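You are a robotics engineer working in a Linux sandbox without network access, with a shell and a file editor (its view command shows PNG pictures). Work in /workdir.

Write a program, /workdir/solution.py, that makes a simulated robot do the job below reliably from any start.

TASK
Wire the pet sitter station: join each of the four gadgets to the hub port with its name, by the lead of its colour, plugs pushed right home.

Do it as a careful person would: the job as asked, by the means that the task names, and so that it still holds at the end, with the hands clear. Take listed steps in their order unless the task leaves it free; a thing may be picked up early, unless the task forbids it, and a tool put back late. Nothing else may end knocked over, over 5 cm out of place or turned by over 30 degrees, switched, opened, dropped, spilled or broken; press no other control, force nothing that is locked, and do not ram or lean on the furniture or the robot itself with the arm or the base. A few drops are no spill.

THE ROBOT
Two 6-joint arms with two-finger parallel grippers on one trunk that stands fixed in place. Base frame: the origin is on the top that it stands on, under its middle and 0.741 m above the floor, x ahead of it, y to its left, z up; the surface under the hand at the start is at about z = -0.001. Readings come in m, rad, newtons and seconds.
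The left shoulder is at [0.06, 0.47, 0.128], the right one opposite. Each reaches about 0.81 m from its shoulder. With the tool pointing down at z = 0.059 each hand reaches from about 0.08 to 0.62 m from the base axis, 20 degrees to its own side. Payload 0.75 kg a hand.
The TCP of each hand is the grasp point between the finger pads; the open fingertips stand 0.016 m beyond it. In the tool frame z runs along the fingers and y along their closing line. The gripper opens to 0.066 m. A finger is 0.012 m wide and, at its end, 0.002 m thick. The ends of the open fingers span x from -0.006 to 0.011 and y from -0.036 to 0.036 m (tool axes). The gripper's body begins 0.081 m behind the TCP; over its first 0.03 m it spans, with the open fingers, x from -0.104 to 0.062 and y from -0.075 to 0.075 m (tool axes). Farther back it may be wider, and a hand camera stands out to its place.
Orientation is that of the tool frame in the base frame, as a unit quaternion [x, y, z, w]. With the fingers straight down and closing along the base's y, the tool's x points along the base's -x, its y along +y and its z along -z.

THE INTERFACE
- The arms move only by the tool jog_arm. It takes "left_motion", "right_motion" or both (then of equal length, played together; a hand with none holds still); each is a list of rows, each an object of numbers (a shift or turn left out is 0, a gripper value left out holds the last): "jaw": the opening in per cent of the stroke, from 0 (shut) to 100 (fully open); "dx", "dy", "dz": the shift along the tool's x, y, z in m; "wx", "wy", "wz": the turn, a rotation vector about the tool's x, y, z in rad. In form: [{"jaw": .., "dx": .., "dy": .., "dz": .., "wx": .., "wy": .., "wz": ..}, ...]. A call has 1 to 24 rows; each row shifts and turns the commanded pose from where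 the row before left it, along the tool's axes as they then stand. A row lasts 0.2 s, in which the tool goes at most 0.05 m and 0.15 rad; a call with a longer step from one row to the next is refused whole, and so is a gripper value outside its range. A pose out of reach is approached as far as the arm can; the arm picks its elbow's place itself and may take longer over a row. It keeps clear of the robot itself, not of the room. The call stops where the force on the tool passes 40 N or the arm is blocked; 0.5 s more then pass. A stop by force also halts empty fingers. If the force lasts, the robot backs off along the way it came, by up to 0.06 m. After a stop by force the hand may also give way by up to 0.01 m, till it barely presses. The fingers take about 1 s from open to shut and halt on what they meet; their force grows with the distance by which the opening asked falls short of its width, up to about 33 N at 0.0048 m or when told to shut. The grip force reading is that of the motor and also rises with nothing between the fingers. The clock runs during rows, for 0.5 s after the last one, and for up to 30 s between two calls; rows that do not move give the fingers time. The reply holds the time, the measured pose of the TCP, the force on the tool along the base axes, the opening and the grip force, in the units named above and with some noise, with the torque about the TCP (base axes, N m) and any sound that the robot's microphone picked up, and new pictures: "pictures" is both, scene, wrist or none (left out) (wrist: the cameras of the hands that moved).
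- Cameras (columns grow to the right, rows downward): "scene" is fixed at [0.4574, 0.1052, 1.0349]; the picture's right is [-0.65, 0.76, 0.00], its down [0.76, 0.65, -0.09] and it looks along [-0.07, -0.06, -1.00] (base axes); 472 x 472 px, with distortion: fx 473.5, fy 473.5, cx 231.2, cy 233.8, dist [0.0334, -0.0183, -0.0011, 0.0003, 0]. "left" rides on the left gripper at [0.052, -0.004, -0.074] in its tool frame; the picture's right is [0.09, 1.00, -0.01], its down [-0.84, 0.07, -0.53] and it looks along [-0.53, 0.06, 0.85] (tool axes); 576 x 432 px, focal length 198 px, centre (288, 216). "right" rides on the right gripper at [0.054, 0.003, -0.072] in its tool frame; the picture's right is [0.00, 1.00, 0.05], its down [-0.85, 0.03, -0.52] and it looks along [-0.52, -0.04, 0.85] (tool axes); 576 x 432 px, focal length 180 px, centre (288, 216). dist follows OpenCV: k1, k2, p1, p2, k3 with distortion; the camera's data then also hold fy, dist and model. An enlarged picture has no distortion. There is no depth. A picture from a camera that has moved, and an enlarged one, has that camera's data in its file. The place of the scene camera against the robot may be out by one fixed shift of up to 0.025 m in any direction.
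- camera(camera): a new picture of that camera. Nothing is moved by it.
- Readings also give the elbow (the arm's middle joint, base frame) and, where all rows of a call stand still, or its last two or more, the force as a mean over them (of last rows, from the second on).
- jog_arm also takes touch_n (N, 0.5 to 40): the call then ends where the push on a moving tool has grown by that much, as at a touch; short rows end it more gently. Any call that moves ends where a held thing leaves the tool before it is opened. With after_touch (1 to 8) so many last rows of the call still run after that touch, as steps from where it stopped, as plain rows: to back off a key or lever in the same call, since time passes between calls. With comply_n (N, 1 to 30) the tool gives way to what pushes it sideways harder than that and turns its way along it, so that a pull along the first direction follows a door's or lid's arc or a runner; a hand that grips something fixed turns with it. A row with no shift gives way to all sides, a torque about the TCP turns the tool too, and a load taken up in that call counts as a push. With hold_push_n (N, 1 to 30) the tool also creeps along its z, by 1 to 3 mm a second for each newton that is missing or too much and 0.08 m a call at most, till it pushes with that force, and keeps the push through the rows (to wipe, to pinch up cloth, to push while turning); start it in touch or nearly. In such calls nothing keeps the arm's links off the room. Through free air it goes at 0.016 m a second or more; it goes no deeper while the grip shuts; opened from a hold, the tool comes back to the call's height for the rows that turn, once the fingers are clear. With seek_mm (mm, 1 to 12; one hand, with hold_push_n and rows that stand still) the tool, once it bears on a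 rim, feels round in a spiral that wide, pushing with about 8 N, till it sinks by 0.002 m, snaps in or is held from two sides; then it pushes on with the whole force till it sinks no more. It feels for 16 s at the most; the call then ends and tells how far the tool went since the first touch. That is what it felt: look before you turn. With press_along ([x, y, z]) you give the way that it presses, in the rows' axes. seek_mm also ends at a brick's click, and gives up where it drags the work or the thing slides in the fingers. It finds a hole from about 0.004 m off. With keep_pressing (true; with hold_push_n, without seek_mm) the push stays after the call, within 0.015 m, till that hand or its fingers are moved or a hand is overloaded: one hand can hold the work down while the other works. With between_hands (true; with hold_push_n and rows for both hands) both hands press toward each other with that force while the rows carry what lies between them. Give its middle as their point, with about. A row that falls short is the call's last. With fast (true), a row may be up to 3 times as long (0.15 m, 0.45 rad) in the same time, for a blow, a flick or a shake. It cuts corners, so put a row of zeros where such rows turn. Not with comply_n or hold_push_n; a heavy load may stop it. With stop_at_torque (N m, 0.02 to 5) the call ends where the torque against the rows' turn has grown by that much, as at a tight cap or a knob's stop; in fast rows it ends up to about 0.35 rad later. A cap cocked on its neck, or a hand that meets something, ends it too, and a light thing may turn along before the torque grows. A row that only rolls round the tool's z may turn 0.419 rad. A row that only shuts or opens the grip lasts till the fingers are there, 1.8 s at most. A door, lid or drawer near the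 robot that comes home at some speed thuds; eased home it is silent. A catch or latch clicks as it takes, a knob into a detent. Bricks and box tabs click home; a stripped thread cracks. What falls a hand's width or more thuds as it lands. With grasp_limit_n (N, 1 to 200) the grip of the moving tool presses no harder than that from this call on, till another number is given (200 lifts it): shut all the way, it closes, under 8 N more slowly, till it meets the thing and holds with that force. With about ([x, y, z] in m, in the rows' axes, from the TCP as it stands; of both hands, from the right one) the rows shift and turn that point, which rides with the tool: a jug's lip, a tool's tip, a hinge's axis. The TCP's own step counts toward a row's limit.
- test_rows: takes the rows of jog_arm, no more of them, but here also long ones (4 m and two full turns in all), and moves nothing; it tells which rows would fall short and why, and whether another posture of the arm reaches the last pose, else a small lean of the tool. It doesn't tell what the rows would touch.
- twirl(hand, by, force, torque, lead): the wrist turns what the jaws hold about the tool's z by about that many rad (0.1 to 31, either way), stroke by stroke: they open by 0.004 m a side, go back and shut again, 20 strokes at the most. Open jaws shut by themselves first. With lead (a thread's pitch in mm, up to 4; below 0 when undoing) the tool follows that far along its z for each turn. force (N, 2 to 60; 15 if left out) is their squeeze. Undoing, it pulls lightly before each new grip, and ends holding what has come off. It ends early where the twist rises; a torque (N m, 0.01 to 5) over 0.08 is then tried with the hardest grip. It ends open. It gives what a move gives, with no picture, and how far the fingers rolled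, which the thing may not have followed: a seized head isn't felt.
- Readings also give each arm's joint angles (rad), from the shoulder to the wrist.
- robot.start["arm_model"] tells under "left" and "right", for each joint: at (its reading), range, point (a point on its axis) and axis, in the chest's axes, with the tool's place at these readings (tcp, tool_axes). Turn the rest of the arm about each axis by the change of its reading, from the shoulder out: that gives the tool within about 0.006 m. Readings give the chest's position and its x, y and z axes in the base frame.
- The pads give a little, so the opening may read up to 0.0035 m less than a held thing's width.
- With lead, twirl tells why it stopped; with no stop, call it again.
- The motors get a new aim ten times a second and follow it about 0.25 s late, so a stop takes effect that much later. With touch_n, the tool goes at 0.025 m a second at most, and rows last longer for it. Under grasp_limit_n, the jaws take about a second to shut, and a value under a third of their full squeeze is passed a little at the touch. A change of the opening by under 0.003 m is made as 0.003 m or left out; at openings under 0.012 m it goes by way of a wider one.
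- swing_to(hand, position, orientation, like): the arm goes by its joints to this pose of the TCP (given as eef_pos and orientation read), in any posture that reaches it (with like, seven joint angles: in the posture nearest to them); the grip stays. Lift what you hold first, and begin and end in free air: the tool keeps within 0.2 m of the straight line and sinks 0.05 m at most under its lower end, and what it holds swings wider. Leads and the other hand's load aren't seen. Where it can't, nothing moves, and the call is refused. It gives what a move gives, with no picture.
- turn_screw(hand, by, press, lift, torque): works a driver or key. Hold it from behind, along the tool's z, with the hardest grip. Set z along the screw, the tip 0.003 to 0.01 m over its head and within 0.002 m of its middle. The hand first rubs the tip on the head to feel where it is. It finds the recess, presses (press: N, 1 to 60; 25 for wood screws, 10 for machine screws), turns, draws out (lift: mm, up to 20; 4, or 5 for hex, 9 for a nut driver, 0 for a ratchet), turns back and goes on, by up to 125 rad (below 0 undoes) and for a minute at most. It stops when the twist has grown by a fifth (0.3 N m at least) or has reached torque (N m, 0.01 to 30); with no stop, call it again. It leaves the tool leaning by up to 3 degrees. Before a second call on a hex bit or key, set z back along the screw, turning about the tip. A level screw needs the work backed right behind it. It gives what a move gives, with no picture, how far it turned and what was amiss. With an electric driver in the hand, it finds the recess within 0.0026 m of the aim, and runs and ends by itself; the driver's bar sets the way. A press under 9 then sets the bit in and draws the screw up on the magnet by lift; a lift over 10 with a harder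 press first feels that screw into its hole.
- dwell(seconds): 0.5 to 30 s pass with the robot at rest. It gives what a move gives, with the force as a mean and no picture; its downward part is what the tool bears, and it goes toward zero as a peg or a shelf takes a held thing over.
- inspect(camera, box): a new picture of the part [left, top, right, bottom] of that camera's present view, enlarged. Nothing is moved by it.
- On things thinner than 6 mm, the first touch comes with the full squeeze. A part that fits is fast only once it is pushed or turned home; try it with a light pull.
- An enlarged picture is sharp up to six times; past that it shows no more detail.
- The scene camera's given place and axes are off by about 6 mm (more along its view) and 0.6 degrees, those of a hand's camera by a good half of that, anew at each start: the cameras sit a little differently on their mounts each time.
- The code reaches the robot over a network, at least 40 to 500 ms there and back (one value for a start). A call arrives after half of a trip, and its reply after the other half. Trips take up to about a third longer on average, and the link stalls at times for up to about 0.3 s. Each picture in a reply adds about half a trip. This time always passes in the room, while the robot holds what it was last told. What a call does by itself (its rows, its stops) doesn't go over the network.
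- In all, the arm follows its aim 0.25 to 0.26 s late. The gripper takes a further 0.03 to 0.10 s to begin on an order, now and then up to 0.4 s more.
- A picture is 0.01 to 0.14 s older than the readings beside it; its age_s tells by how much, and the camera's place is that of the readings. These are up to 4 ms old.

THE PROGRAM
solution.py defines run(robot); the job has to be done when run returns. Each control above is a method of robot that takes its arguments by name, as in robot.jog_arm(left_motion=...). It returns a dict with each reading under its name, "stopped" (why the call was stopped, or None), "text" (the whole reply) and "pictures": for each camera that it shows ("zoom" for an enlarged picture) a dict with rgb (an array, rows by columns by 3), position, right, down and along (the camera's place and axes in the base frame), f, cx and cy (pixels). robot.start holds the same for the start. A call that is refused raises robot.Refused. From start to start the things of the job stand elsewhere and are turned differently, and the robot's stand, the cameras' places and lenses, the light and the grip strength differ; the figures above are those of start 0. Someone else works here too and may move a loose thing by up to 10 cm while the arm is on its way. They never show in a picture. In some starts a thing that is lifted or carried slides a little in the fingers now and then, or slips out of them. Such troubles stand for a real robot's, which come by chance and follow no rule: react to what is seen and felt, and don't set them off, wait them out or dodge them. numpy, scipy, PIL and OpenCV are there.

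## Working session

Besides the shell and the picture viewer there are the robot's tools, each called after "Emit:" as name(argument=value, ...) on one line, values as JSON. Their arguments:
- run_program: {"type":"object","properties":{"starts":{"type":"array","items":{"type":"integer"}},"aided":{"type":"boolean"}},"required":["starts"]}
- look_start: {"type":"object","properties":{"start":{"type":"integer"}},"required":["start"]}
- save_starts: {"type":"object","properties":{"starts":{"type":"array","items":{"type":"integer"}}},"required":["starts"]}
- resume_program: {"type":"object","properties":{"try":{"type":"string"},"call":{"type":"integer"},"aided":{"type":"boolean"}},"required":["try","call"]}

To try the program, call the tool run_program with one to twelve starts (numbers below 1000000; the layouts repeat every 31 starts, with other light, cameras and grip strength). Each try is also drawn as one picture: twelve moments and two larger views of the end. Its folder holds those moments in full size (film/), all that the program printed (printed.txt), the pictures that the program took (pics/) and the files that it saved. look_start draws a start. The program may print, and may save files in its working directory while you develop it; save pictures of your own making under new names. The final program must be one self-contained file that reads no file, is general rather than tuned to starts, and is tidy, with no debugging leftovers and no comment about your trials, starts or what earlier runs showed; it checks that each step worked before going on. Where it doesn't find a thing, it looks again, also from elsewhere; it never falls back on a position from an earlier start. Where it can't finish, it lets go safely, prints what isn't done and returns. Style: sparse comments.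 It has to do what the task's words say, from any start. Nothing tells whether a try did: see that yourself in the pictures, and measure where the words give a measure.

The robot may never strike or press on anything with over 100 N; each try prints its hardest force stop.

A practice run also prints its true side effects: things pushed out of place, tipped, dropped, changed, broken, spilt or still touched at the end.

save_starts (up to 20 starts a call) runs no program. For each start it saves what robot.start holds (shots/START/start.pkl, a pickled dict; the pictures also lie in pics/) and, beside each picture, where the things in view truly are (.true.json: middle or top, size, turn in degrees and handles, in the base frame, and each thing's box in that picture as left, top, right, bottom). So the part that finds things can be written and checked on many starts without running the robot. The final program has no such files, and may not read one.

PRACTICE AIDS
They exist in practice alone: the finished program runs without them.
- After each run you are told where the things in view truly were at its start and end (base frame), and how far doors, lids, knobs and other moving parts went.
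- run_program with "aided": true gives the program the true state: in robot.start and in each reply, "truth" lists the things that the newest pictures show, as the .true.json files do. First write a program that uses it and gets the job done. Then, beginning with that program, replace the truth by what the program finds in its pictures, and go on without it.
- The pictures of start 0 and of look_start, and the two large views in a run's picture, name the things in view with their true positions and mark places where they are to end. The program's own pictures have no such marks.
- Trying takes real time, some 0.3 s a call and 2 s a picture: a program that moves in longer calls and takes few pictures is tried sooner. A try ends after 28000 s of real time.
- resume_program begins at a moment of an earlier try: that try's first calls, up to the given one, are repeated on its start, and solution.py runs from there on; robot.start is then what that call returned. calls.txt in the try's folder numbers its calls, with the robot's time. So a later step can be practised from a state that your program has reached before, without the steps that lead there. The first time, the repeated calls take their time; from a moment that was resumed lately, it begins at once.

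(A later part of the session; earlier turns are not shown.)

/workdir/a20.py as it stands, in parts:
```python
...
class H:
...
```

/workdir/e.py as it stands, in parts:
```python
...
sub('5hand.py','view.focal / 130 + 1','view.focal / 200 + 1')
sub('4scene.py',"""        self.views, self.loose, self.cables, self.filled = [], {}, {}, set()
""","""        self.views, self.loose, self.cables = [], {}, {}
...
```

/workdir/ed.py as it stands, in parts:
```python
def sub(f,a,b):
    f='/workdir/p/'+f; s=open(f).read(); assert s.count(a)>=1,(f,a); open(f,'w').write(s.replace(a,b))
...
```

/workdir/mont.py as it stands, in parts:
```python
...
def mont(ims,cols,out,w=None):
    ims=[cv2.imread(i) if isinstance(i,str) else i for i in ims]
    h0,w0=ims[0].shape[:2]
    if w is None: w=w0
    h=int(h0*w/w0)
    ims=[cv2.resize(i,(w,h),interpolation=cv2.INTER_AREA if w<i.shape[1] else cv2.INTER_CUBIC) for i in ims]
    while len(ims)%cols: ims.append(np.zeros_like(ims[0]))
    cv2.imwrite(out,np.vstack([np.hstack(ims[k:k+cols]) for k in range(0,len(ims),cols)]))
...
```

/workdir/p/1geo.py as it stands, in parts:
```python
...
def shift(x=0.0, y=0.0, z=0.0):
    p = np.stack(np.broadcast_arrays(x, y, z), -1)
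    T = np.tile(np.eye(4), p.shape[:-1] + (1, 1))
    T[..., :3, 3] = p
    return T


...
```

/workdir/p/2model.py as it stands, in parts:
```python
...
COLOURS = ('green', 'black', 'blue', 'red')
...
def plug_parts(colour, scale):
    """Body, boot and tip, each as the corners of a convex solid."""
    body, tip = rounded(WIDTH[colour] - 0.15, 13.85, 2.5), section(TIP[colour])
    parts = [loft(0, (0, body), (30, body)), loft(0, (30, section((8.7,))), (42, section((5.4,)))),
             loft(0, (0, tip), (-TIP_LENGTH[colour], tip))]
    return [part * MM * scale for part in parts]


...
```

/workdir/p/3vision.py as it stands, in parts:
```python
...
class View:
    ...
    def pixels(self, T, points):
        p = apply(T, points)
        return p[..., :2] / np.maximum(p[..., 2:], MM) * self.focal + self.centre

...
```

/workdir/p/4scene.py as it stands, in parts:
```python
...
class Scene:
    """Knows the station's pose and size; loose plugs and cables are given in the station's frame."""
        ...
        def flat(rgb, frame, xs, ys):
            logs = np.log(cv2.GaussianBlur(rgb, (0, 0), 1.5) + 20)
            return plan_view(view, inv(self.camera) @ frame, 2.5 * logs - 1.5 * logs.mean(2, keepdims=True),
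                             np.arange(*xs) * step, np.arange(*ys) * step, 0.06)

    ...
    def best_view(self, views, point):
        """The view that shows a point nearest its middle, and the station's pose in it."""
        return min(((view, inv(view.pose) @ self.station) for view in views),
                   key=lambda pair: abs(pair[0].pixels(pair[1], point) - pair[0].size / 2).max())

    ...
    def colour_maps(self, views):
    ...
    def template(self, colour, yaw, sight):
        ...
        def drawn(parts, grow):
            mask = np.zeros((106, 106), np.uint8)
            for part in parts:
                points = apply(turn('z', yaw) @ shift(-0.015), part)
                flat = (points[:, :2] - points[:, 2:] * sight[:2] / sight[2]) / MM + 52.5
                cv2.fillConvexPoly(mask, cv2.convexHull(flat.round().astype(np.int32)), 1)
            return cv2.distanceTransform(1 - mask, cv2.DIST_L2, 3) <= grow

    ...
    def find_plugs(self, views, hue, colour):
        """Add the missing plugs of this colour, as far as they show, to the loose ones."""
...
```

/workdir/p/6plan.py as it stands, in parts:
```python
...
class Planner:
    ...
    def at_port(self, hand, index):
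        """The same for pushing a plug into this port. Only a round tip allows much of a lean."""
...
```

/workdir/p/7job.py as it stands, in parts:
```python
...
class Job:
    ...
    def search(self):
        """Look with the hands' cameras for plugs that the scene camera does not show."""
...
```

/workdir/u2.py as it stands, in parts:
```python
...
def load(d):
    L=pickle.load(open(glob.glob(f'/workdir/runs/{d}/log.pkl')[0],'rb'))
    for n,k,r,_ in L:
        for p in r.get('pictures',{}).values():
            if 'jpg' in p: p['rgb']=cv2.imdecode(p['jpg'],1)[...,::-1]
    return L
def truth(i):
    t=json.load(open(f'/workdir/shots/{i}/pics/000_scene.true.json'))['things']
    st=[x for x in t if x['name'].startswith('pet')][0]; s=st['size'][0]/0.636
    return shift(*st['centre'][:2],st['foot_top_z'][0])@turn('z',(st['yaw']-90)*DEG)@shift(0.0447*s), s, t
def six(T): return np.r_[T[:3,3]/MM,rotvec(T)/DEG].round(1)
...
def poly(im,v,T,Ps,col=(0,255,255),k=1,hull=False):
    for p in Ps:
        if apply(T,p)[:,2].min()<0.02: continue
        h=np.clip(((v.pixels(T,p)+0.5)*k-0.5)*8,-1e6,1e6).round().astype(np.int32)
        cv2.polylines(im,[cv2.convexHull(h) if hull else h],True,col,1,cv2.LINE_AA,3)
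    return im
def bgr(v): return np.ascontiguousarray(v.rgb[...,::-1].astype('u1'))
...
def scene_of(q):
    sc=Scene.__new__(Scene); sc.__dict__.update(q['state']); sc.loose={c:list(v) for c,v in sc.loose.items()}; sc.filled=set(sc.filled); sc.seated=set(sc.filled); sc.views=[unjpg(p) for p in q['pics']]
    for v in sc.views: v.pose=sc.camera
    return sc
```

```bash
cd /workdir && cat p/7job.py p/rec.py; cat a36.py; cat ed.py; cat mk
```

```text
# ---------------------------------------------------------------- the job

class Job:
    ROUNDS = 60
    HOLDING_FORCE = 28
    LOOKING_OPENING = 0.036

    def __init__(self, robot):
        self.scene = Scene(robot)
        self.hands = left, right = [Hand(robot, name) for name in SIDE]
        left.partner, right.partner = right, left
        self.planner = Planner(self.scene, self.hands)
        self.filled = self.scene.filled
        self.held = self.home = self.place = None
        self.lost = list(self.hands)

    def height(self, z):
        return self.scene.station[2, 3] + z

    def locate(self, hand, view, y, spread, within):
        """Set the hand's pose right by the marks on the station's face."""
        station = self.scene.station
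        guess = inv(hand.pose @ hand.mount) @ station
        for index in self.filled:
            if (guess @ self.scene.port(index) @ shift(0.042))[2, 3] > 0.04:
                view.hide(guess @ self.scene.port(index), plug_parts(PORTS[index][0], self.scene.scale), view.focal / 80)
        seen, quality = fit_face(view, guess, self.scene.scale, y, spread, within)
        mark(TS=seen, s=self.scene.scale); was = hand.pose  #DBG
        if quality > 0.65:
            hand.seen_at(station @ inv(seen) @ inv(hand.mount))
        say('#' * bool(quality > 0.65) + 'face %.2f' % quality, six(inv(was) @ hand.pose))  #DBG
        return quality > 0.65

    def take_bearings(self, hand):
        station = self.scene.station
        for y in np.array([0.22, 0.27, 0.16]) * -hand.side:
            hand.travel(station @ shift(0.08, y, 0.08) @ turn('x', np.pi), self.height(0.18), hand.STROKE)
            if self.locate(hand, hand.look(apply(station, box((0,), (y - 0.1, y + 0.1), (-0.04, 0.11)))), y, spread_of(12, 3), 35):
                say('bearings', hand.name, hand.offset / MM, six(hand.tilt)[3:])  #DBG
                return hand.park()
        raise Setback(f'the {hand.name} camera does not find the ports')

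    def search(self):
        """Look with the hands' cameras for plugs that the scene camera does not show."""
        for hand in self.hands:
            for y in np.array([0.07, 0.25]) * -hand.side:
                if self.scene.missing():
                    hand.travel(self.scene.station @ shift(0.02, y, 0.16) @ turn('x', np.pi), self.height(0.18), hand.STROKE)
                    view = hand.look()
                    view.pose = hand.pose @ hand.mount
                    for colour, hue in self.scene.colour_maps([view]).items():
                        self.scene.find_plugs([view], hue, colour)
                    snapshot(self); say('searched', hand.name, self.scene.missing())  #DBG
            hand.park()

    def slide_station(self, length, hand, tool, direction):
        tool, direction = self.scene.station @ tool, self.scene.station[:3, :3] @ direction
        say('== shove %d' % (length / MM), hand.name, direction)  #DBG
        hand.travel(shift(*-0.025 * direction) @ tool, self.height(0.18), 0)
        for _ in range(int(length / 0.01) + 12):
            error = tool[:3, 3] + (length - 0.002) * direction - hand.pose[:3, 3]
            say('#shove', error / MM, hand.force, (hand.aim - hand.angles)[0].round(3))  #DBG
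            if error @ direction < 0.005:
                break
            hand.carry_on(0.4 * (error - direction * (error @ direction)) + direction * min(error @ direction, 0.01), 2)
        hand.relax()
        hand.move(shift(*-0.025 * direction) @ hand.pose, 0.008)

    def see_plug(self, step, plug, fitting, spread, within):
        """Where the lying plug is, as the hand's camera sees it."""
        hand = step.hand
        view = hand.look(apply(plug, box((-15 - within, 45 + within), (-12 - within, 12 + within), (0,)) * MM))
        view.hide_other_leads(step.colour)
        camera = hand.pose @ hand.mount
        seen, quality = fitting(view, inv(camera) @ plug, self.scene.scale, step.colour, spread, within)
        mark(TP=seen, col=step.colour, s=self.scene.scale); d = six(inv(plug) @ camera @ seen); say('#' * bool(quality > 0.7 and abs(d).max() < 10) + 'plug %.2f' % quality, d.round())  #DBG
        if quality < 0.5:
            raise Setback(f'the {step.colour} plug is not where it was')
        return camera @ seen

    def see_held(self, step):
        """Check that the plug is in the fingers, and note how."""
        hand = step.hand
        view = hand.look(apply(hand.pose @ self.held, box((-22, 52), (-20, 20), (0,)) * MM))
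        seen, quality = fit_tilted_plug(view, inv(hand.mount) @ self.held, self.scene.scale, step.colour,
                                        spread_of((4, 1, 2), (5, 6, 2)), 10, (0,))
        mark(TP=seen, col=step.colour, s=self.scene.scale); say('held %.2f' % quality, six(shift(-0.023) @ step.grip @ hand.mount @ seen @ shift(0.023)).round(), self.gripped)  #DBG
        if quality < 0.5 or hand.opening < 0.008:
            raise Setback(f'the {step.colour} plug does not show in the fingers')
        self.held = hand.mount @ seen

    def pick(self, step):
        hand, plug = step.hand, self.scene.station @ step.plug
        grasp, width = step.take @ step.grip, WIDTH[step.colour] * MM * self.scene.scale
        along, opening = self.planner.way_in(step.plug, step.colour, grasp)
        hand.travel(shift(z=0.04) @ plug @ grasp, self.height(0.17), self.LOOKING_OPENING)
        located = self.locate(hand, hand.look(), step.plug[1, 3], spread_of(5, 2), 14)
        spread = spread_of((7, 7, 4 if located else 6), (4, 4, 6))
        seen = self.see_plug(step, plug, fit_tilted_plug, spread, 18)
        hand.move(shift(z=0.02) @ levelled(seen) @ grasp, 0.007)
        try:
            seen = self.see_plug(step, seen, fit_plug, spread_of(3, 4), 6)
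        except Setback:
            seen = self.see_plug(step, plug, fit_tilted_plug, spread, 18)
        raised = levelled(seen)[2, 3] - plug[2, 3]
        plug = levelled(seen)
        hand.play([hand.aim], opening)
        hand.run_up(shift(z=0.016) @ plug @ shift(along) @ grasp, (0, 0, 0.008), 0.0015)
        hand.carry_on((0, 0, (plug @ grasp - hand.pose)[2, 3]), 4)
        if along or abs(step.take[2, 1]) > 0.1:
            hand.jaws(width + 0.01)
        for _ in range(3):
            error = (inv(plug) @ hand.pose @ inv(grasp) @ shift(0.023))[:3, 3] - (0.023, 0, 0)
            say('#at', error / MM, hand.force)  #DBG
            if (abs(error) < (0.002, 0.003, 0.0015)).all():
                break
            hand.move(plug @ grasp, 0.005)
        hand.jaws(0)
        self.held = inv(step.grip)
        self.gripped = 'in %d/%d w%+.1f up%d%s' % (along / MM, opening / MM, (hand.opening - width) / MM, raised / MM, '' if located else '?') + str((error / MM).round())  #DBG
        if not -0.006 < hand.opening - width < 0.0015:
            hand.look(); say(self.gripped)  #DBG
            self.release(step)
            raise Setback(f'no clean grip on the {step.colour} plug')
        if abs(seen[2, 0]) > np.sin(8 * DEG):
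            hand.move(shift(z=-max(raised, 0) - 0.004) @ plug @ grasp, 0.005)
        hand.move(shift(z=0.025) @ plug @ grasp, 0.008)
        self.see_held(step)

    def carry(self, step, goal):
        """Take the held plug there, low and in short stretches, stopping if its lead catches."""
        hand, station = step.hand, self.scene.station
        height = self.planner.clear_height(inv(station) @ hand.pose, inv(station) @ goal)
        start, end = [shift(z=max(self.height(height) - T[2, 3], 0)) @ T for T in (hand.pose, goal)]
        count = int(norm((end - start)[:3, 3]) / 0.06) + 1
        trail = []  #DBG
        for stop in [blend(start, end, t) for t in np.linspace(0, 1, count + 1)] + [goal]:
            hand.move(stop)
            trail.append('%d/%d' % (norm((hand.pose - stop)[:3, 3]) / MM, norm(hand.force[:2])))  #DBG
            if hand.opening < 0.008:
                raise Setback(f'the {step.colour} plug slipped out')
            if norm((hand.pose - stop)[:3, 3]) > 0.022:
                raise Setback(f'the {step.colour} lead caught')
        say('#carry %d' % (height / MM), *trail)  #DBG

    def release(self, step):
        self.held = None
        step.hand.jaws(WIDTH[step.colour] * MM + 0.012)
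        step.hand.move(shift(z=0.04) @ step.hand.pose, 0.01)

    def lay_down(self, step):
        hand, goal = step.hand, self.scene.station @ step.spot @ step.leave @ step.grip
        self.carry(step, shift(z=0.025) @ goal)
        self.locate(hand, hand.look(), step.spot[1, 3], spread_of(5, 2), 14)
        hand.move(shift(z=0.012) @ goal, 0.006)
        hand.move(goal, 0.005)
        say('laid', six(inv(goal) @ hand.pose).round(), hand.force.round())  #DBG
        self.release(step)

    def steady_station(self, step):
        """The other hand presses the station down, or it would slide away from the plug."""
        hand = step.hand.partner
        goal = self.scene.station @ self.planner.hold(hand, self.scene.port(step.port) @ step.leave @ step.grip, step.port)
        hand.travel(shift(z=0.02) @ goal, self.height(0.18), 0)
        free = hand.force
        for _ in range(12):
            hand.carry_on((0, 0, -0.007), 1)
            if hand.force[2] - free[2] > 7:
                break
        else:
            raise Setback("the station's top is not where it was")
        self.press_down(hand)
        say('#held down', (hand.pose - goal)[:3, 3] / MM, hand.force)  #DBG

    def press_down(self, hand):
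        for _ in range(3):
            if hand.force[2] < self.HOLDING_FORCE - 4:
                hand.play([hand.aim + hand.strain(0.8 * (hand.force - (0, 0, self.HOLDING_FORCE)))] * 3)

    def tip_of(self, step):
        return self.held @ shift(-TIP_LENGTH[step.colour] * MM * self.scene.scale)

    def see_tip(self, step, within=6):
        """The pose of the held plug's tip in the port's frame, from one picture of both."""
        hand, scale, port = step.hand, self.scene.scale, self.scene.station @ self.scene.port(step.port)
        margin = 14 + within
        view = hand.look(np.vstack([apply(port, box((0,), (-margin, margin), (-margin, margin + 7)) * MM),
                                    apply(hand.pose @ self.held, box((0, 44), (-10, 10), (0,)) * MM)]))
        seen, quality = fit_tilted_plug(view, inv(hand.mount) @ self.held, scale, step.colour,
                                        spread_of((3, 1, 3), (2, 5, 2)), within, (0,))
        mark(TP=seen, col=step.colour, s=self.scene.scale); self.quality = quality  #DBG
        if quality < 0.45 or hand.opening < 0.008:
            raise Setback(f'the {step.colour} plug does not show in the fingers')
        self.held = hand.mount @ seen
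        view.hide(seen, plug_parts(step.colour, scale), view.per_mm(seen, np.zeros(3)))
        if not self.locate(hand, view, PORTS[step.port][1] * MM * scale, spread_of(within / 3, (within / 8) ** 2), within + 2):
            raise Setback('the port does not show')
        return inv(port) @ hand.pose @ self.tip_of(step)

    def facing(self, step, place, pitch=0, yaw=0):
        """The tool's pose that holds the plug straight, or so much askew, with its tip at a place in the port's frame."""
        tip = self.scene.port(step.port) @ shift(*place) @ turn('y', pitch) @ turn('z', yaw) @ step.leave
        return self.scene.station @ tip @ inv(self.tip_of(step))

    def line_up(self, step, aim):
        """Bring the tip just in front of the hole, aim (y, z) off its middle."""
        hand, axes = step.hand, self.scene.station[:3, :3]
        hand.move(self.facing(step, np.r_[0.009, aim]), 0.005)
        self.see_tip(step)
        for _ in range(4):
            hand.run_up(self.facing(step, np.r_[0.003, aim]), 0.006 * axes[:, 0], 0.0005)
            tip = self.see_tip(step)
            say('#line %.2f' % self.quality, six(tip), six(step.grip @ self.held))  #DBG
            if norm(tip[1:3, 3] - aim) < 0.0006:
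                break
        say(' line%d %.2f' % (_, self.quality), six(tip), '%d' % (norm(to_wrist(hand.side, hand.read)) / MM))  #DBG
        return tip

    def push(self, step, tip):
        """Push ever harder, rocking the plug so that it cannot jam, till it snaps home. Returns whether it did."""
        hand, axes = step.hand, self.scene.station[:3, :3]
        length = TIP_LENGTH[step.colour] * MM * self.scene.scale
        free, line = hand.force, hand.pose @ self.tip_of(step)
        hand.carry_on(-(tip[0, 3] + 0.004) * axes[:, 0], 4)
        tip, snapped = self.see_tip(step), False
        trail = ['%.1f,%.1f,%.1f' % tuple(tip[:3, 3] / MM)]  #DBG
        for force in (4, 7, 10, 13, 16, 19, 22, 25, 28, 31):
            drift = (hand.pose @ self.tip_of(step) - line)[:3, 3] @ axes
            wanted = free + axes @ np.r_[force, np.clip(1500 * drift[1:], -4, 4)]
            full, share = hand.lead_to(hand.aim + hand.strain(0.9 * (hand.force - wanted)))
            aims = [hand.angles + share * full] * 3
            if force > 7:
                rocking = np.array([(0, 0), (-2.5, 0), (-2.5, 1.5), (0, 1.5), (2.5, 0), (2.5, -1.5), (0, -1.5), (-1, 0), (0, 0)]) * DEG
                aims = [hand.onward(self.facing(step, tip[:3, 3], *askew), 1)[-1] + share * full for askew in rocking]
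            heard = [hand.play([(hand.aim + aims[0]) / 2] + aims + aims[-1:] * 2).get('heard')]
            if share < 1 and 'snap' not in str(heard):
                heard.append(hand.play([hand.aim + (1 - share) * full, hand.aim, hand.aim]).get('heard'))
            snapped |= 'snap' in str(heard)
            tip = self.see_tip(step)
            trail.append('%d%s:%.1f' % (force, 'p' * (len(heard) > 1), tip[0, 3] / MM) + '*' * snapped)  #DBG
            say('#push', force, six(tip), (hand.force - free) @ axes, '%.2f %.3f' % (share, full[0]), heard)  #DBG
            home = tip[0, 3] + length < (0.0025 if snapped else 0.0005 if force >= 25 else -1)
            if home or force >= 13 and tip[0, 3] > -0.002 or norm(tip[1:3, 3]) > 0.004:
                break
        say(' push', ' '.join(trail), home)  #DBG
        hand.relax()
        return home

    def plug_in(self, step):
        hand = step.hand
        tools = inv(self.scene.station) @ np.stack([self.facing(step, (x, 0, 0)) for x in (0.004, -TIP_LENGTH[step.colour] * MM)])
        if (self.planner.effort(hand, tools) + self.planner.crowding(tools, 0.018)).max() > 8:
            raise Setback(f'the {step.colour} plug sits askew in the fingers')
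        self.carry(step, self.facing(step, (0.025, 0, 0.003)))
        self.see_tip(step, 14)
        self.steady_station(step)
        for aim in np.array([(0, 0), (0, -1), (0, 1), (0, 0)]) * MM:
            self.see_tip(step)
            if self.push(step, self.line_up(step, aim)):
                self.filled.add(step.port)
                return self.release(step)
            self.withdraw(step)
        raise Setback(f'the {step.colour} plug does not go in')

    def withdraw(self, step):
        hand = step.hand
        for _ in range(5):
            gap = (inv(self.scene.station @ self.scene.port(step.port)) @ hand.pose @ self.tip_of(step))[:3, 3]
            if gap[0] > 0.004 or norm(gap[1:]) > 0.02:
                break
            if not np.array_equal(hand.partner.aim, hand.PARK):
                self.press_down(hand.partner)
            hand.carry_on((0.012 - gap[0]) * self.scene.station[:3, 0], 4)
            if _: say('withdraw', gap / MM)  #DBG

    def stand_clear(self, step=None):
        """Lay down a plug that is still held and take both hands away."""
        if self.held is not None:
            with suppress(Setback):
                if step.hand.opening > 0.005:
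                    step.hand.relax()
                    self.withdraw(step)
                    self.lay_down(self.planner.resting_place(step, inv(self.scene.station) @ step.hand.pose @ self.held))
            if self.held is not None:
                with suppress(Setback):
                    self.release(step)
        for hand in (step.hand, step.hand.partner) if step else self.hands:
            for _ in range(3):
                with suppress(Setback):
                    hand.park()
                    break

    def work(self):
        self.stand_clear()
        idle = 0
        for _ in range(self.ROUNDS):
            step = None
            try:
                self.scene.survey()
                snapshot(self)  #DBG
                while self.lost:
                    self.take_bearings(self.lost[-1])
                    self.lost.pop()
                if self.home is None:
                    self.home, self.place = self.scene.station, self.planner.working_place()
                if len(self.filled) == len(PORTS):
                    self.place = self.home
                shove = self.planner.shove(self.place, 0.025 if 0 < len(self.filled) < len(PORTS) else 0.012)
                if shove:
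                    self.slide_station(*shove)
                else:
                    self.search()
                    step = self.planner.next_step()
                    if step is None:
                        idle += 1
                        if len(self.filled) == len(PORTS) or idle > 2:
                            break
                        continue
                    say('==', describe(step))  #DBG
                    self.pick(step)
                    if step.spot is None:
                        self.plug_in(step)
                    else:
                        self.lay_down(step)
            except Setback as setback:
                print(f'Trying again: {setback}.')
                say('!!', setback)  #DBG
                self.planner.setbacks += [step] if step else []
                if len(self.planner.setbacks) > MAXFAIL: break  #DBG
            self.stand_clear(step)

    def report(self):
        missing = [index for index in range(len(PORTS)) if index not in self.filled]
        for index in missing:
            colour, y = PORTS[index]
            print(f"Not done: the {colour} lead is not in the {'hub' if abs(y) < 100 else 'gadget'}'s {LABEL[colour][0]} port.")
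        if not missing:
            print('All four leads are plugged in.')


def run(robot):
    robot = begin(robot)  #DBG
    job = Job(robot)
    robot.hands = job.hands  #DBG
    try:
        job.work()
    finally:
        robot.save()  #DBG
        job.report()
import pickle
np.set_printoptions(precision=1,suppress=True,linewidth=200)
MAXFAIL=7
def six(T): return np.r_[T[:3,3]/MM,rotvec(T)/DEG].round(1)
class Rec:
    def __init__(s,robot): s.r=robot; s.start=robot.start; s.Refused=robot.Refused; s.log=[('start',{},robot.start,None)]; s.hands=[]; s.f=open('log.txt','w'); s.n=0
    def __getattr__(s,n):
        def f(**k):
            r=getattr(s.r,n)(**k); s.log.append((n,k,r,{h.name:dict(aim=h.aim.copy(),mount=h.mount,opening=h.opening,offset=h.offset.copy(),tilt=h.tilt) for h in s.hands}))
            if r.get('heard') and r['heard']!='snap': s.say('SOUND',r['heard'])
            return r
        return f
    def say(s,*a): print('%d'%(len(s.log)-1),*a,file=s.f,flush=True)
    def save(s):
        for n,k,r,_ in s.log[1:]:
            for p in r.get('pictures',{}).values(): p['jpg']=cv2.imencode('.jpg',p.pop('rgb')[...,::-1],[cv2.IMWRITE_JPEG_QUALITY,97])[1]
        pickle.dump(s.log,open('log.pkl','wb'))
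def begin(robot):
    global REC; REC=Rec(robot); return REC
def say(*a): REC.say(*a)
def mark(**k): list(REC.log[-1][2]['pictures'].values())[0].update(k)
def describe(st):
    REC.step=st
    g=np.argmin(abs(Planner.GRIPS-st.grip).sum((1,2))); f=lambda T:''.join('%s%d'%(c,v) for c,v in zip('xz',six(T)[[3,5]]) if abs(v)>0.5)
    REC.log[-1][2]['step']=dict(st._asdict(),hand=st.hand.name)
    return '%s%d (%d,%d,%d) '%(st.colour,st.port,*six(st.plug)[[0,1,5]])+'%s%s%d%s/%s'%(st.hand.name[0].upper(),'r' if Planner.REVERSE[g] else '',round(Planner.PITCH[g]/DEG),f(st.take),f(st.leave))+('' if st.spot is None else '>(%d,%d,%d)'%tuple(six(st.spot)[[0,1,5]]))
def snapshot(job):
    sc=job.scene; im=np.ascontiguousarray(sc.rgb[...,::-1].astype('u1'))
    for c,P in [(c,P) for c in COLOURS for P in sc.loose[c]]+[(PORTS[i][0],sc.port(i)) for i in job.filled]:
        for part in plug_parts(c,sc.scale): cv2.polylines(im,[cv2.convexHull((apply(P,part)[:,1::-1]*1000+(500,80)).round().astype('i4'))],True,(0,255,255),1)
    cv2.putText(im,str(len(REC.log)-1),(5,25),0,0.9,(255,255,255),2); cv2.imwrite('survey%02d.jpg'%REC.n,im); REC.n+=1
    mark(state=dict(station=sc.station.copy(),scale=sc.scale,camera=sc.camera,loose=dict(sc.loose),cables=dict(sc.cables),filled=set(job.filled),home=job.home,place=job.place))
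    say('#survey q%.2f s%.3f'%(sc.q[0],sc.scale),six(sc.station),sc.scores[-4:])
from u2 import *
S=pickle.load(open('surveys.pkl','rb')); S=[q for q in S if eval(sys.argv[1]) and not(q['run']=='019_start21' and q['i']>670)]; t=time.time(); n=0; sc_all=[]
for q in S:
    sc=scene_of(q); old=sc.loose; sc.loose={c:[] for c in COLOURS}; hues=sc.colour_maps(sc.views)
    for c in COLOURS:
        sc.find_plugs(sc.views,hues[c],c); sc_all+=sc.scores[-1][:len(sc.loose[c])]
        same=lambda P,Q:norm((P-Q)[:2,3])<0.008 and abs(six(inv(P)@Q)[5])<12
        if len(old[c])!=len(sc.loose[c]) or not all(any(same(P,Q) for Q in old[c]) for P in sc.loose[c]) or sc.missing([c]):
            f=lambda A,B:[tuple(int(x) for x in six(P)[[0,1,5]]) for P in A if not any(same(P,Q) for Q in B)]
            print(q['run'],q['i'],c,'old',f(old[c],sc.loose[c]),'new',f(sc.loose[c],old[c]),'MISS'*sc.missing([c]),sc.scores[-1])
print(len(S),(time.time()-t)/len(S),np.percentile(sc_all,[0,2,10,50]))
def sub(f,a,b):
    f='/workdir/p/'+f; s=open(f).read(); assert s.count(a)>=1,(f,a); open(f,'w').write(s.replace(a,b))
def between(f,a,b,new):
    f='/workdir/p/'+f; s=open(f).read(); i=s.index(a); j=s.index(b,i) if b else len(s); open(f,'w').write(s[:i]+new+s[j:])
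#!/bin/bash
cd /workdir; cat p/[1-8]*.py p/rec.py > solution.py; python3 -c "import solution" && echo built
```

```bash
cd /workdir && python3 - <<'E'
from ed import *
sub('4scene.py',"cv2.convexHull(flat.round().astype(np.int32))","cv2.convexHull(flat[:, ::-1].round().astype(np.int32))")
E
cp solution.py old/solution021.py; ./mk; cat u2.py; python3 a36.py "q['run']=='021_start41'" | tail -20; diff old/p021/4scene.py p/4scene.py | head -80
```

```text
built
import glob,json,pickle,time,sys
for _f in sorted(glob.glob('/workdir/p/[1-8]*.py')): exec(compile(open(_f).read(),_f,'exec'))
from mont import mont
np.set_printoptions(precision=3,suppress=True,linewidth=200)
def say(*a): pass
def mark(**k): pass
def load(d):
    L=pickle.load(open(glob.glob(f'/workdir/runs/{d}/log.pkl')[0],'rb'))
    for n,k,r,_ in L:
        for p in r.get('pictures',{}).values():
            if 'jpg' in p: p['rgb']=cv2.imdecode(p['jpg'],1)[...,::-1]
    return L
def truth(i):
    t=json.load(open(f'/workdir/shots/{i}/pics/000_scene.true.json'))['things']
    st=[x for x in t if x['name'].startswith('pet')][0]; s=st['size'][0]/0.636
    return shift(*st['centre'][:2],st['foot_top_z'][0])@turn('z',(st['yaw']-90)*DEG)@shift(0.0447*s), s, t
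def six(T): return np.r_[T[:3,3]/MM,rotvec(T)/DEG].round(1)
def dots(im,v,T,P,col=(0,255,255),k=1):
    for u in ((v.pixels(T,P)+0.5)*k-0.5).round().astype(int):
        if 0<=u[0]<im.shape[1] and 0<=u[1]<im.shape[0]: im[u[1],u[0]]=col
    return im
def poly(im,v,T,Ps,col=(0,255,255),k=1,hull=False):
    for p in Ps:
        if apply(T,p)[:,2].min()<0.02: continue
        h=np.clip(((v.pixels(T,p)+0.5)*k-0.5)*8,-1e6,1e6).round().astype(np.int32)
        cv2.polylines(im,[cv2.convexHull(h) if hull else h],True,col,1,cv2.LINE_AA,3)
    return im
def bgr(v): return np.ascontiguousarray(v.rgb[...,::-1].astype('u1'))
def plot(series,w=300,h=220,title='',line=True):
    im=np.full((h,w,3),255,'u1'); X=np.concatenate([s[0] for s in series]); Y=np.concatenate([s[1] for s in series])
    x0,x1,y0,y1=X.min(),X.max(),Y.min(),Y.max()
    for (x,y),c in zip(series,[(255,0,0),(0,0,255),(0,150,0),(0,0,0),(200,0,200),(0,160,200)]*9):
        p=np.c_[10+(np.array(x)-x0)/(x1-x0+1e-9)*(w-20),h-15-(np.array(y)-y0)/(y1-y0+1e-9)*(h-35)].round().astype('i4')
        if line: cv2.polylines(im,[p],False,c,1,cv2.LINE_AA)
        for q in p: cv2.circle(im,tuple(map(int,q)),2,c,-1)
    cv2.putText(im,'%s x[%.3g,%.3g] y[%.3g,%.3g]'%(title,x0,x1,y0,y1),(2,12),0,0.4,(0,0,0)); return im
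def unjpg(p): return View(dict(p,rgb=cv2.imdecode(p['jpg'],1)[...,::-1]))
def scene_of(q):
    sc=Scene.__new__(Scene); sc.__dict__.update(q['state']); sc.loose={c:list(v) for c,v in sc.loose.items()}; sc.filled=set(sc.filled); sc.seated=set(sc.filled); sc.views=[unjpg(p) for p in q['pics']]
    for v in sc.views: v.pose=sc.camera
    return sc
021_start41 535 green old [(123, -354, -15), (84, -282, 28)] new [(83, -273, 37), (122, -365, 9)]  [1.56, 1.53, 1.02, 0.98]
021_start41 575 green old [] new [(122, -365, 9)]  [1.61, 1.44, 0.99, 0.97]
021_start41 659 green old [] new [(122, -367, 32)]  [1.49, 0.91, 0.77]
021_start41 659 blue old [(40, -262, 55)] new [(53, -244, 64)]  [1.29, 0.98, 0.97]
021_start41 701 green old [] new [(122, -367, 32)]  [1.49, 0.93, 0.82]
021_start41 701 blue old [(49, -282, 53)] new [(66, -257, -125)]  [1.5, 1.14, 0.99]
021_start41 744 green old [] new [(122, -367, 32)]  [1.51, 0.93, 0.83]
021_start41 787 green old [] new [(122, -367, 32)]  [1.52, 0.95, 0.83]
021_start41 787 blue old [(70, -311, 72)] new [(80, -280, -106)]  [1.06, 0.99, 0.85]
021_start41 829 green old [] new [(121, -369, 38)]  [1.44, 1.05, 0.76]
021_start41 829 blue old [(154, -211, -111)] new [(140, -246, 66)]  [1.44, 1.15, 1.1]
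021_start41 918 green old [] new [(122, -367, 38)]  [1.6, 0.96, 0.92]
021_start41 918 blue old [(78, -225, -128)] new [] MISS [0.91, 0.89, 0.86]
021_start41 988 green old [] new [(122, -368, 39)]  [1.48, 0.92, 0.83]
021_start41 1065 green old [] new [(123, -368, 39)]  [1.61, 0.93, 0.85]
021_start41 1109 green old [] new [(123, -367, 39)]  [1.54, 0.92, 0.82]
021_start41 1181 green old [] new [(123, -368, 39)]  [1.54, 0.9, 0.85]
021_start41 1198 green old [] new [(123, -368, 39)]  [1.53, 0.9, 0.84]
021_start41 1215 green old [] new [(123, -368, 39)]  [1.5, 0.91, 0.85]
23 1.8889514674311099 [1.06 1.29 1.43 1.58]
24c24,26
<         self.views, self.loose, self.cables, self.filled = [], {}, {}, set()
---
>         self.views, self.loose, self.cables = [], {}, {}
>         # Ports that a plug was brought to, that have one in them, and that have it right home.
>         self.tried, self.filled, self.seated = set(), set(), set()
149c151,154
<         self.filled -= {index for index in self.filled if not self.shows_plug(index)}
---
>         was = self.filled  #DBG
>         self.filled = {index for index in self.tried if self.shows_plug(index) > (0.2 if index in self.seated else 0.5)}
>         if self.filled != self.seated: say('PORTS', self.filled, self.seated, [round(self.shows_plug(i), 2) for i in self.filled ^ self.seated])  #DBG
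>         self.seated &= self.filled
166a172
>         """From 0 to 1, how surely both halves of a plug show in this port."""
169c175
<         body = box(range(6, 28, 3), (-4, 0, 4), (0,))
---
>         body = box(range(4, 28, 3), (-4, 0, 4), (0,))
172,173c178
<         if lead_colours(body, np.median(board, axis=0))[PORTS[index][0]].mean() < 0.5: say('EMPTY?', index, lead_colours(body, np.median(board, axis=0))[PORTS[index][0]].mean())  #DBG
<         return lead_colours(body, np.median(board, axis=0))[PORTS[index][0]].mean() > 0.2
---
>         return lead_colours(body, np.median(board, axis=0))[PORTS[index][0]].reshape(2, -1).mean(1).min()
191a197,211
>     def template(self, colour, yaw, sight):
>         """Weights, 2 mm apart, that answer to a plug in the colour map when it is seen along this line."""
>         def drawn(parts, grow):
>             mask = np.zeros((106, 106), np.uint8)
>             for part in parts:
>                 points = apply(turn('z', yaw) @ shift(-0.015), part)
>                 flat = (points[:, :2] - points[:, 2:] * sight[:2] / sight[2]) / MM + 52.5
>                 cv2.fillConvexPoly(mask, cv2.convexHull(flat[:, ::-1].round().astype(np.int32)), 1)
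>             return cv2.distanceTransform(1 - mask, cv2.DIST_L2, 3) <= grow
> 
>         cable = [[loft(0, (42, section((3,))), (end, section((3,)))) * MM * self.scale] for end in (50, 80)]
>         parts = plug_parts(colour, self.scale)[:2]
>         inner, outer = drawn(parts + cable[0], 0), drawn(parts, 11) & ~drawn(parts + cable[1], 3)
>         return (inner / inner.sum() - outer / outer.sum()).reshape(53, 2, 53, 2).sum((1, 3), np.float32)
> 
195,205c215,224
<         dx, dy = np.mgrid[-20:21, -20:21] * 2 / self.scale
<         small = cv2.blur(hue, (3, 3))[::2, ::2]
<         yaws, scores = np.arange(0, 360, 10) * DEG, []
<         for yaw in yaws:
<             x, y = dx * np.cos(yaw) + dy * np.sin(yaw) + 15, abs(dy * np.cos(yaw) - dx * np.sin(yaw))
<             edge = np.interp(x, (-1, 0, 30, 31, 42, 50, 51), (-4, WIDTH[colour] / 2, WIDTH[colour] / 2, 4.2, 2.7, 2, 0))
<             inner, outer = y < edge, (y > edge + 3) & (y < 18) & (x > -12) & (x < 46)
<             scores.append(cv2.filter2D(small, -1, (inner / inner.sum() - outer / outer.sum()).astype(np.float32),
<                                        borderType=cv2.BORDER_CONSTANT))
<         scores, found = np.array(scores), []
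<         while wanted and len(found) < wanted + 2 and scores.max() > 0.42:
---
>         small, eye = cv2.blur(hue, (3, 3))[::2, ::2], (inv(self.station) @ views[0].pose)[:3, 3]
>         yaws, found = np.arange(0, 360, 10) * DEG, []
>         scores = np.zeros(yaws.shape + small.shape, np.float32)
>         for zone in np.array_split(np.arange(small.shape[1]), 5):
>             if wanted and small[:, zone].sum() > 10:
>                 sight = eye - (0.1, self.YS[2 * zone].mean(), 0)
>                 for k, yaw in enumerate(yaws):
>                     scores[k][:, zone] = cv2.filter2D(small, -1, self.template(colour, yaw, sight),
>                                                       borderType=cv2.BORDER_CONSTANT)[:, zone]
>         while len(found) < wanted + 2 and scores.max() > 0.42:
```

```bash
cd /workdir && cat mont.py; cat > a37.py <<'E'
from u2 import *
S=pickle.load(open('surveys.pkl','rb')); S=[q for q in S if eval(sys.argv[1])]; ims=[]
c=sys.argv[2]
for q in S:
    sc=scene_of(q); old=sc.loose; sc.loose={c:[] for c in COLOURS}; hues=sc.colour_maps(sc.views)
    sc.find_plugs(sc.views,hues[c],c)
    P=(sc.loose[c]+old[c])[0]; v,T=sc.best_view(sc.views,P[:3,3]); k=3
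    im=cv2.resize(bgr(v),None,fx=k,fy=k,interpolation=cv2.INTER_CUBIC)
    for Q in old[c]: poly(im,v,T@Q,plug_parts(c,sc.scale),(0,0,255),k,True)
    for Q in sc.loose[c]: poly(im,v,T@Q,plug_parts(c,sc.scale),(0,255,255),k,True)
    u=(v.pixels(T@P,np.array([0.015,0,0]))*k).astype(int); r=150
    im=cv2.copyMakeBorder(im,r,r,r,r,0)[u[1]:u[1]+2*r,u[0]:u[0]+2*r].copy(); cv2.putText(im,str(q['i']),(3,15),0,0.6,(255,255,255),2); ims.append(im)
cv2.imwrite('v/m.png',np.hstack(ims))
E
python3 a37.py "q['run']=='021_start41' and q['i'] in (659,701,787,829,918)" blue
```

```text
import sys,cv2,numpy as np
def mont(ims,cols,out,w=None):
    ims=[cv2.imread(i) if isinstance(i,str) else i for i in ims]
    h0,w0=ims[0].shape[:2]
    if w is None: w=w0
    h=int(h0*w/w0)
    ims=[cv2.resize(i,(w,h),interpolation=cv2.INTER_AREA if w<i.shape[1] else cv2.INTER_CUBIC) for i in ims]
    while len(ims)%cols: ims.append(np.zeros_like(ims[0]))
    cv2.imwrite(out,np.vstack([np.hstack(ims[k:k+cols]) for k in range(0,len(ims),cols)]))
if __name__=='__main__':
    mont(sys.argv[4:],int(sys.argv[2]),sys.argv[1],int(sys.argv[3]) or None)
```

View /workdir/v/m.png

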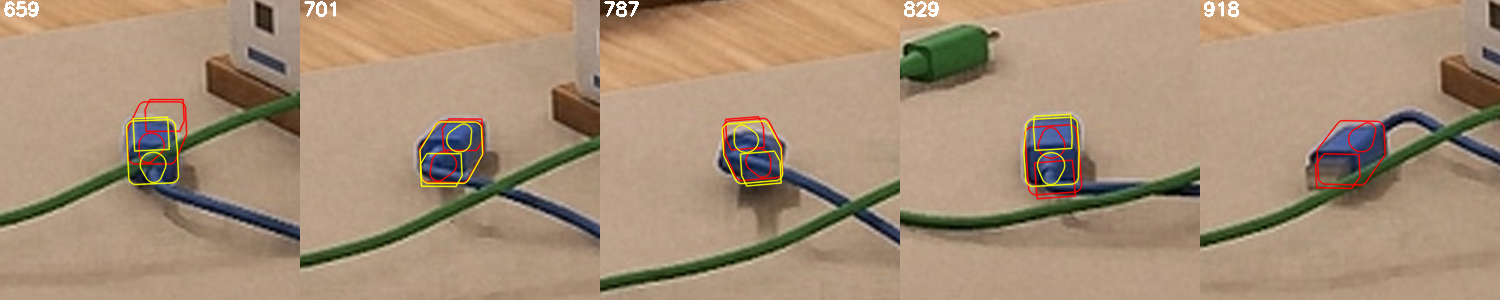

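```bash
cd /workdir && cat sv2.py a20.py a24.py lg; ls runs | tail -24 | tr '\n' ' '; python3 - <<'E'
import glob,cv2
from mont import mont
f=sorted(glob.glob('runs/021_start27/survey*.jpg')); print(len(f))
mont([f[i] for i in (0,4,6,8,10,len(f)-1)],2,'v/m.png',750)
E
```

```text
# sv2.py N RUN...: first N surveys (after shoves) of several runs, cropped to the middle
from u2 import *
n=int(sys.argv[1]); ims=[]
for r in sys.argv[2:]:
    r,_,a=r.partition(':'); fs=sorted(glob.glob(f'runs/{r}/survey*.jpg'))[int(a or 0):][:n]
    ims+=[cv2.imread(f)[60:340,230:830] for f in fs]+[np.zeros((280,600,3),'u1')]*(n-len(fs))
mont(ims,n if n<=6 else n//2,'v/m.png',int(__import__("os").environ.get("W",330)))
# offline plan rehearsal: a20.py [layouts]
exec(open("u2.py").read())
def say(*a):
    if a[0]=="#places" and a[1][0]>99: print(a[1])
class H:
    def __init__(s,n): s.name=n; s.side=SIDE[n]; s.mount=shift(0.052,0,-0.074)
    def reading_for(s,T):
        R=turn('y',1.5*DEG)@T; R[...,:3,3]=T[...,:3,3]+(0.005,0,0); return R
def desc(st):
    g=np.argmin(abs(Planner.GRIPS-st.grip).sum((1,2))); f=lambda T:''.join('%s%d'%(c,v) for c,v in zip('xz',six(T)[[3,5]]) if abs(v)>0.5)
    return '%d%s%s%d%s/%s'%(st.port,st.hand.name[0].upper(),'r' if Planner.REVERSE[g] else '',round(Planner.PITCH[g]/DEG),f(st.take),f(st.leave))+('' if st.spot is None else '>(%d,%d,%d)'%tuple(six(st.spot)[[0,1,5]]))
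for i in map(int,sys.argv[1:]) if sys.argv[1:] else range(31):
    S,s,t=truth(i+31); sc=Scene.__new__(Scene); sc.station=S; sc.scale=s; sc.filled=set(); pl=Planner(sc,[H('left'),H('right')]); t0=time.time()
    sc.station=pl.working_place(); out=['shift%d'%six(inv(S)@sc.station)[1]]; S=sc.station
    sc.loose={c:[inv(S)@shift(*x['centre'][:2],S[2,3]+0.007*s)@turn('z',(x['yaw']-90)*DEG)@shift(-(42-TIP_LENGTH[c])/2000*s) for x in t if x['name']==c+' plug'] for c in COLOURS}
    mid={c:np.mean([p[1,3] for p in sc.loose[c]]) for c in COLOURS}
    curves={c:np.zeros((0,2)) for c in COLOURS}
    for n in range(26):
        sc.cables={c:np.vstack([curves[c]]+[apply(p,box(np.arange(0,.031,.005),(-.007,0,.007),(0,)))[:,:2] for p in sc.loose[c]]+[way(apply(p,(0.042,0,0))[:2],(0.22,mid[c])) for p in sc.loose[c] if len(sc.loose[c])==2]) for c in COLOURS}
        st=pl.next_step()
        if st is None: break
        out.append(desc(st)); L=sc.loose[st.colour]=[p for p in sc.loose[st.colour] if p is not st.plug]
        if st.spot is not None: L.append(st.spot)
        else:
            curves[st.colour]=pl.course(st.port)[8:]; sc.filled.add(st.port)
            if L:
                span=L[0][1,3]-sc.port(st.port)[1,3]
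                if abs(span)>0.3: L[0]=shift(0.122,sc.port(st.port)[1,3]+0.34*np.sign(span),0.007)@turn('z',-80*DEG*np.sign(span))
    print(i,'%.0fs'%(time.time()-t0),len(sc.filled),n,' '.join(out),flush=True)
exec(open("a20.py").read().split("for i in map")[0])
def say(*a): print(a[1],end=' ')
for i in (2,8,9,11,15,17,18,19,21,23,27,29):
    S,s,t=truth(i+31); sc=Scene.__new__(Scene); sc.scale=s; sc.filled=set(); sc.station=S; pl=Planner(sc,[H('left'),H('right')])
    print(i,six(inv(S)@pl.working_place())[:2])
#!/bin/bash
# ./lg [-a] RUN...  (-a: with the # lines)
F='^[0-9]* #'; if [ "$1" = -a ]; then F='^$'; shift; fi
for r in "$@"; do for d in /workdir/runs/$r; do echo "## ${d##*/}"; grep -v "$F" $d/log.txt | tr -s ' ' | sed 's/\[ /[/g; s/ \]/]/g; s/\. / /g; s/\.\]/]/g; s/-0 /0 /g'; done; done
019_start21 019_start25 019_start27 019_start4 020_start10 020_start16 020_start19 020_start31 020_start40 020_start41 020_start50 020_start56 021_start11 021_start14 021_start15 021_start17 021_start18 021_start19 021_start23 021_start27 021_start29 021_start40 021_start41 021_start8 30
```

View /workdir/v/m.png

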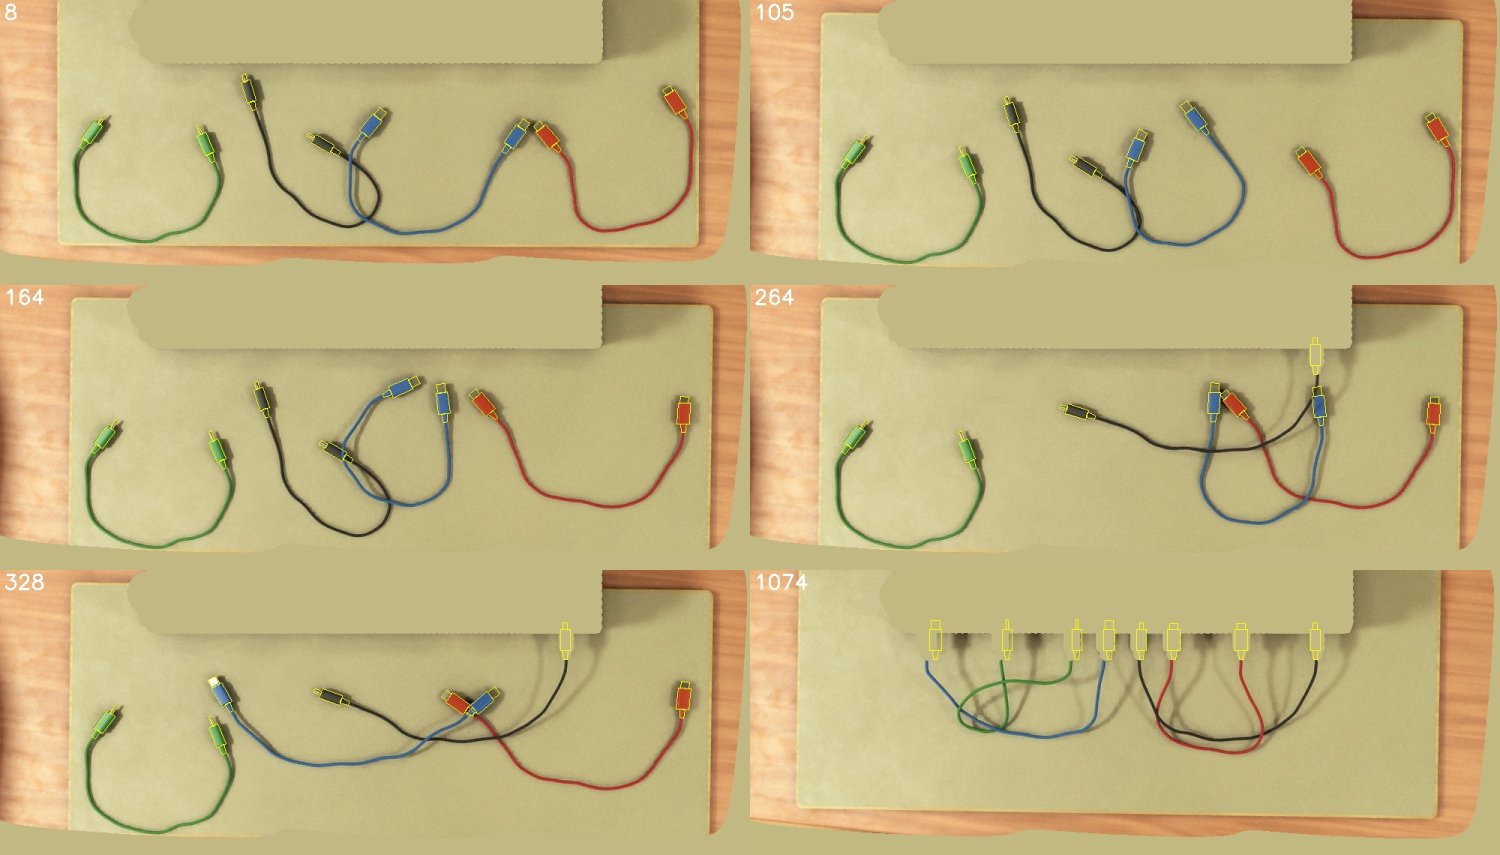

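```bash
cd /workdir && cat > a38.py <<'E'
exec(open("a20.py").read().split("for i in map")[0])
ys=np.arange(-0.18,0.181,0.015)
for i in (2,8,9,11,15,17,18,19,21,23,27,29,4,10,14,25):
    S,s,t=truth(i+31); sc=Scene.__new__(Scene); sc.scale=s; sc.filled=set(); sc.station=S; pl=Planner(sc,[H('left'),H('right')])
    for x in (0,-0.03):
        row=[]
        for y in ys:
            sc.station=S@shift(x,y); c=[]
            for idx in range(8):
                c.append(min(np.maximum(a[2:],a[:-2]).min() for a in [pl.at_port(h,idx)[0] for h in pl.hands]))
            row.append(min(max(c),9))
        print('%2d'%i,six(S)[[0,1,5]].astype(int) if not x else ' '*12,''.join('%d'%round(v) if abs(y)>1e-6 else '[%d]'%round(v) for v,y in zip(row,ys)),end=' ' if not x else '\n')
E
time python3 a38.py
```

```text
 2 [414   6   5] 999643354223[4]542122222112  2              999543222111[2]321001111111
 8 [444  78   8] 999976789988[8]999976799999  8              996643456643[3]337332246899
 9 [428 103  10] 996567898889[9]984578999999  9              994434564233[4]432222568999
11 [399  79   5] 435422345421[1]222211224589 11              332211123210[0]111111012235
15 [434  34   2] 994568754568[7]543333673357 15              954345432345[5]321112221122
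17 [449  71   0] 568976568986[5]433679757999 17              345653345654[2]212233322469
18 [407  36  -3] 532134421235[4]211111122234 18              211112110113[1]110001111223
19 [473  29   4] 999899999899[9]987999999999 19              999568975568[9]654336977458
21 [445  58   0] 656897556897[6]432367875799 21              434564334565[3]211122322247
23 [451  -8  -7] 699997679976[6]898764322369 23              458644356543[3]565432112234
27 [452  17  11] 999999997778[9]999999976789 27              999999974335[6]744477432334
29 [455   0  -5] 999986799866[7]998654333699 29              697643566544[5]665432112233
 4 [303  44  -6] 000000000000[0]000000111233  4              000000000000[0]000000011223
10 [324  68   1] 211100000100[0]000000011123 10              111000000000[0]000000011122
14 [306  49   3] 321100000000[0]000000000011 14              221100000000[0]000000000001
25 [258  22  -1] 211000000000[0]000000000001 25              110000000000[0]000000000000
real	2m22.187s
user	2m17.454s
sys	0m4.900s
```

```bash
cd /workdir && cat > a39.py <<'E'
exec(open("a20.py").read().split("for i in map")[0])
ys=np.arange(-0.12,0.151,0.015)
for i in (8,9,19,27):
    S,s,t=truth(i+31); sc=Scene.__new__(Scene); sc.scale=s; sc.filled=set(); sc.station=S; pl=Planner(sc,[H('left'),H('right')])
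    print(i,end=': ')
    for idx in (7,3,4,5,1,0,2,6):
        row=[]
        for y in ys:
            sc.station=S@shift(-0.03,y)
            row.append(min(9,*[np.maximum(a[2:],a[:-2]).min() for a in [pl.at_port(h,idx)[0] for h in pl.hands]]))
        print('p%d'%idx,''.join('%d'%round(v) if abs(y)>1e-6 else '[%d]'%round(v) for v,y in zip(row,ys)),end=' ')
    print()
E
time python3 a39.py
```

```text
8: p7 00000000[0]0000000011 p3 23456643[2]1000000000 p4 21110000[0]0000000000 p5 42110000[0]0000000000 p1 11111223[3]3373321110 p0 33211100[0]0001222468 p2 11223321[1]1000000000 p6 00000000[0]0000000001 
9: p7 00000000[0]0000000111 p3 34564211[0]0000000000 p4 10000000[0]0000000000 p5 10000000[0]0000000000 p1 11122233[4]4321110000 p0 32211100[0]0012225689 p2 12321111[0]0000000000 p6 00000000[0]0000000011 
19: p7 00000000[0]0000000011 p3 11234568[9]6542110000 p4 11123211[1]0000000000 p5 68975321[1]0000000000 p1 00000111[2]2333369773 p0 43221110[0]0000011224 p2 00011234[5]4321110000 p6 31100000[0]0000000000 
27: p7 00000000[0]0000000000 p3 11122335[6]7421000000 p4 11122111[0]0000000000 p5 34574210[0]0000000000 p1 22222222[3]3344774321 p0 99964332[1]1100111123 p2 00001112[3]2111100000 p6 21000000[0]0000000000 
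real	0m13.376s
user	0m13.054s
sys	0m0.516s
```

```bash
cd /workdir && python3 - <<'E'
import glob,cv2,re
from mont import mont
d={}
for f in sorted(glob.glob('runs/*/survey00.jpg')):
    m=re.search(r'(\d+)_start(\d+)/',f)
    if m: d[int(m[2])%31]=f
ims=[]
for k in sorted(d):
    im=cv2.imread(d[k])[90:330,270:770].copy(); cv2.putText(im,str(k),(5,230),0,1,(255,255,255),2); ims.append(im)
print(len(ims)); mont(ims,5,'v/m.png',330)
E
```

```text
18
```

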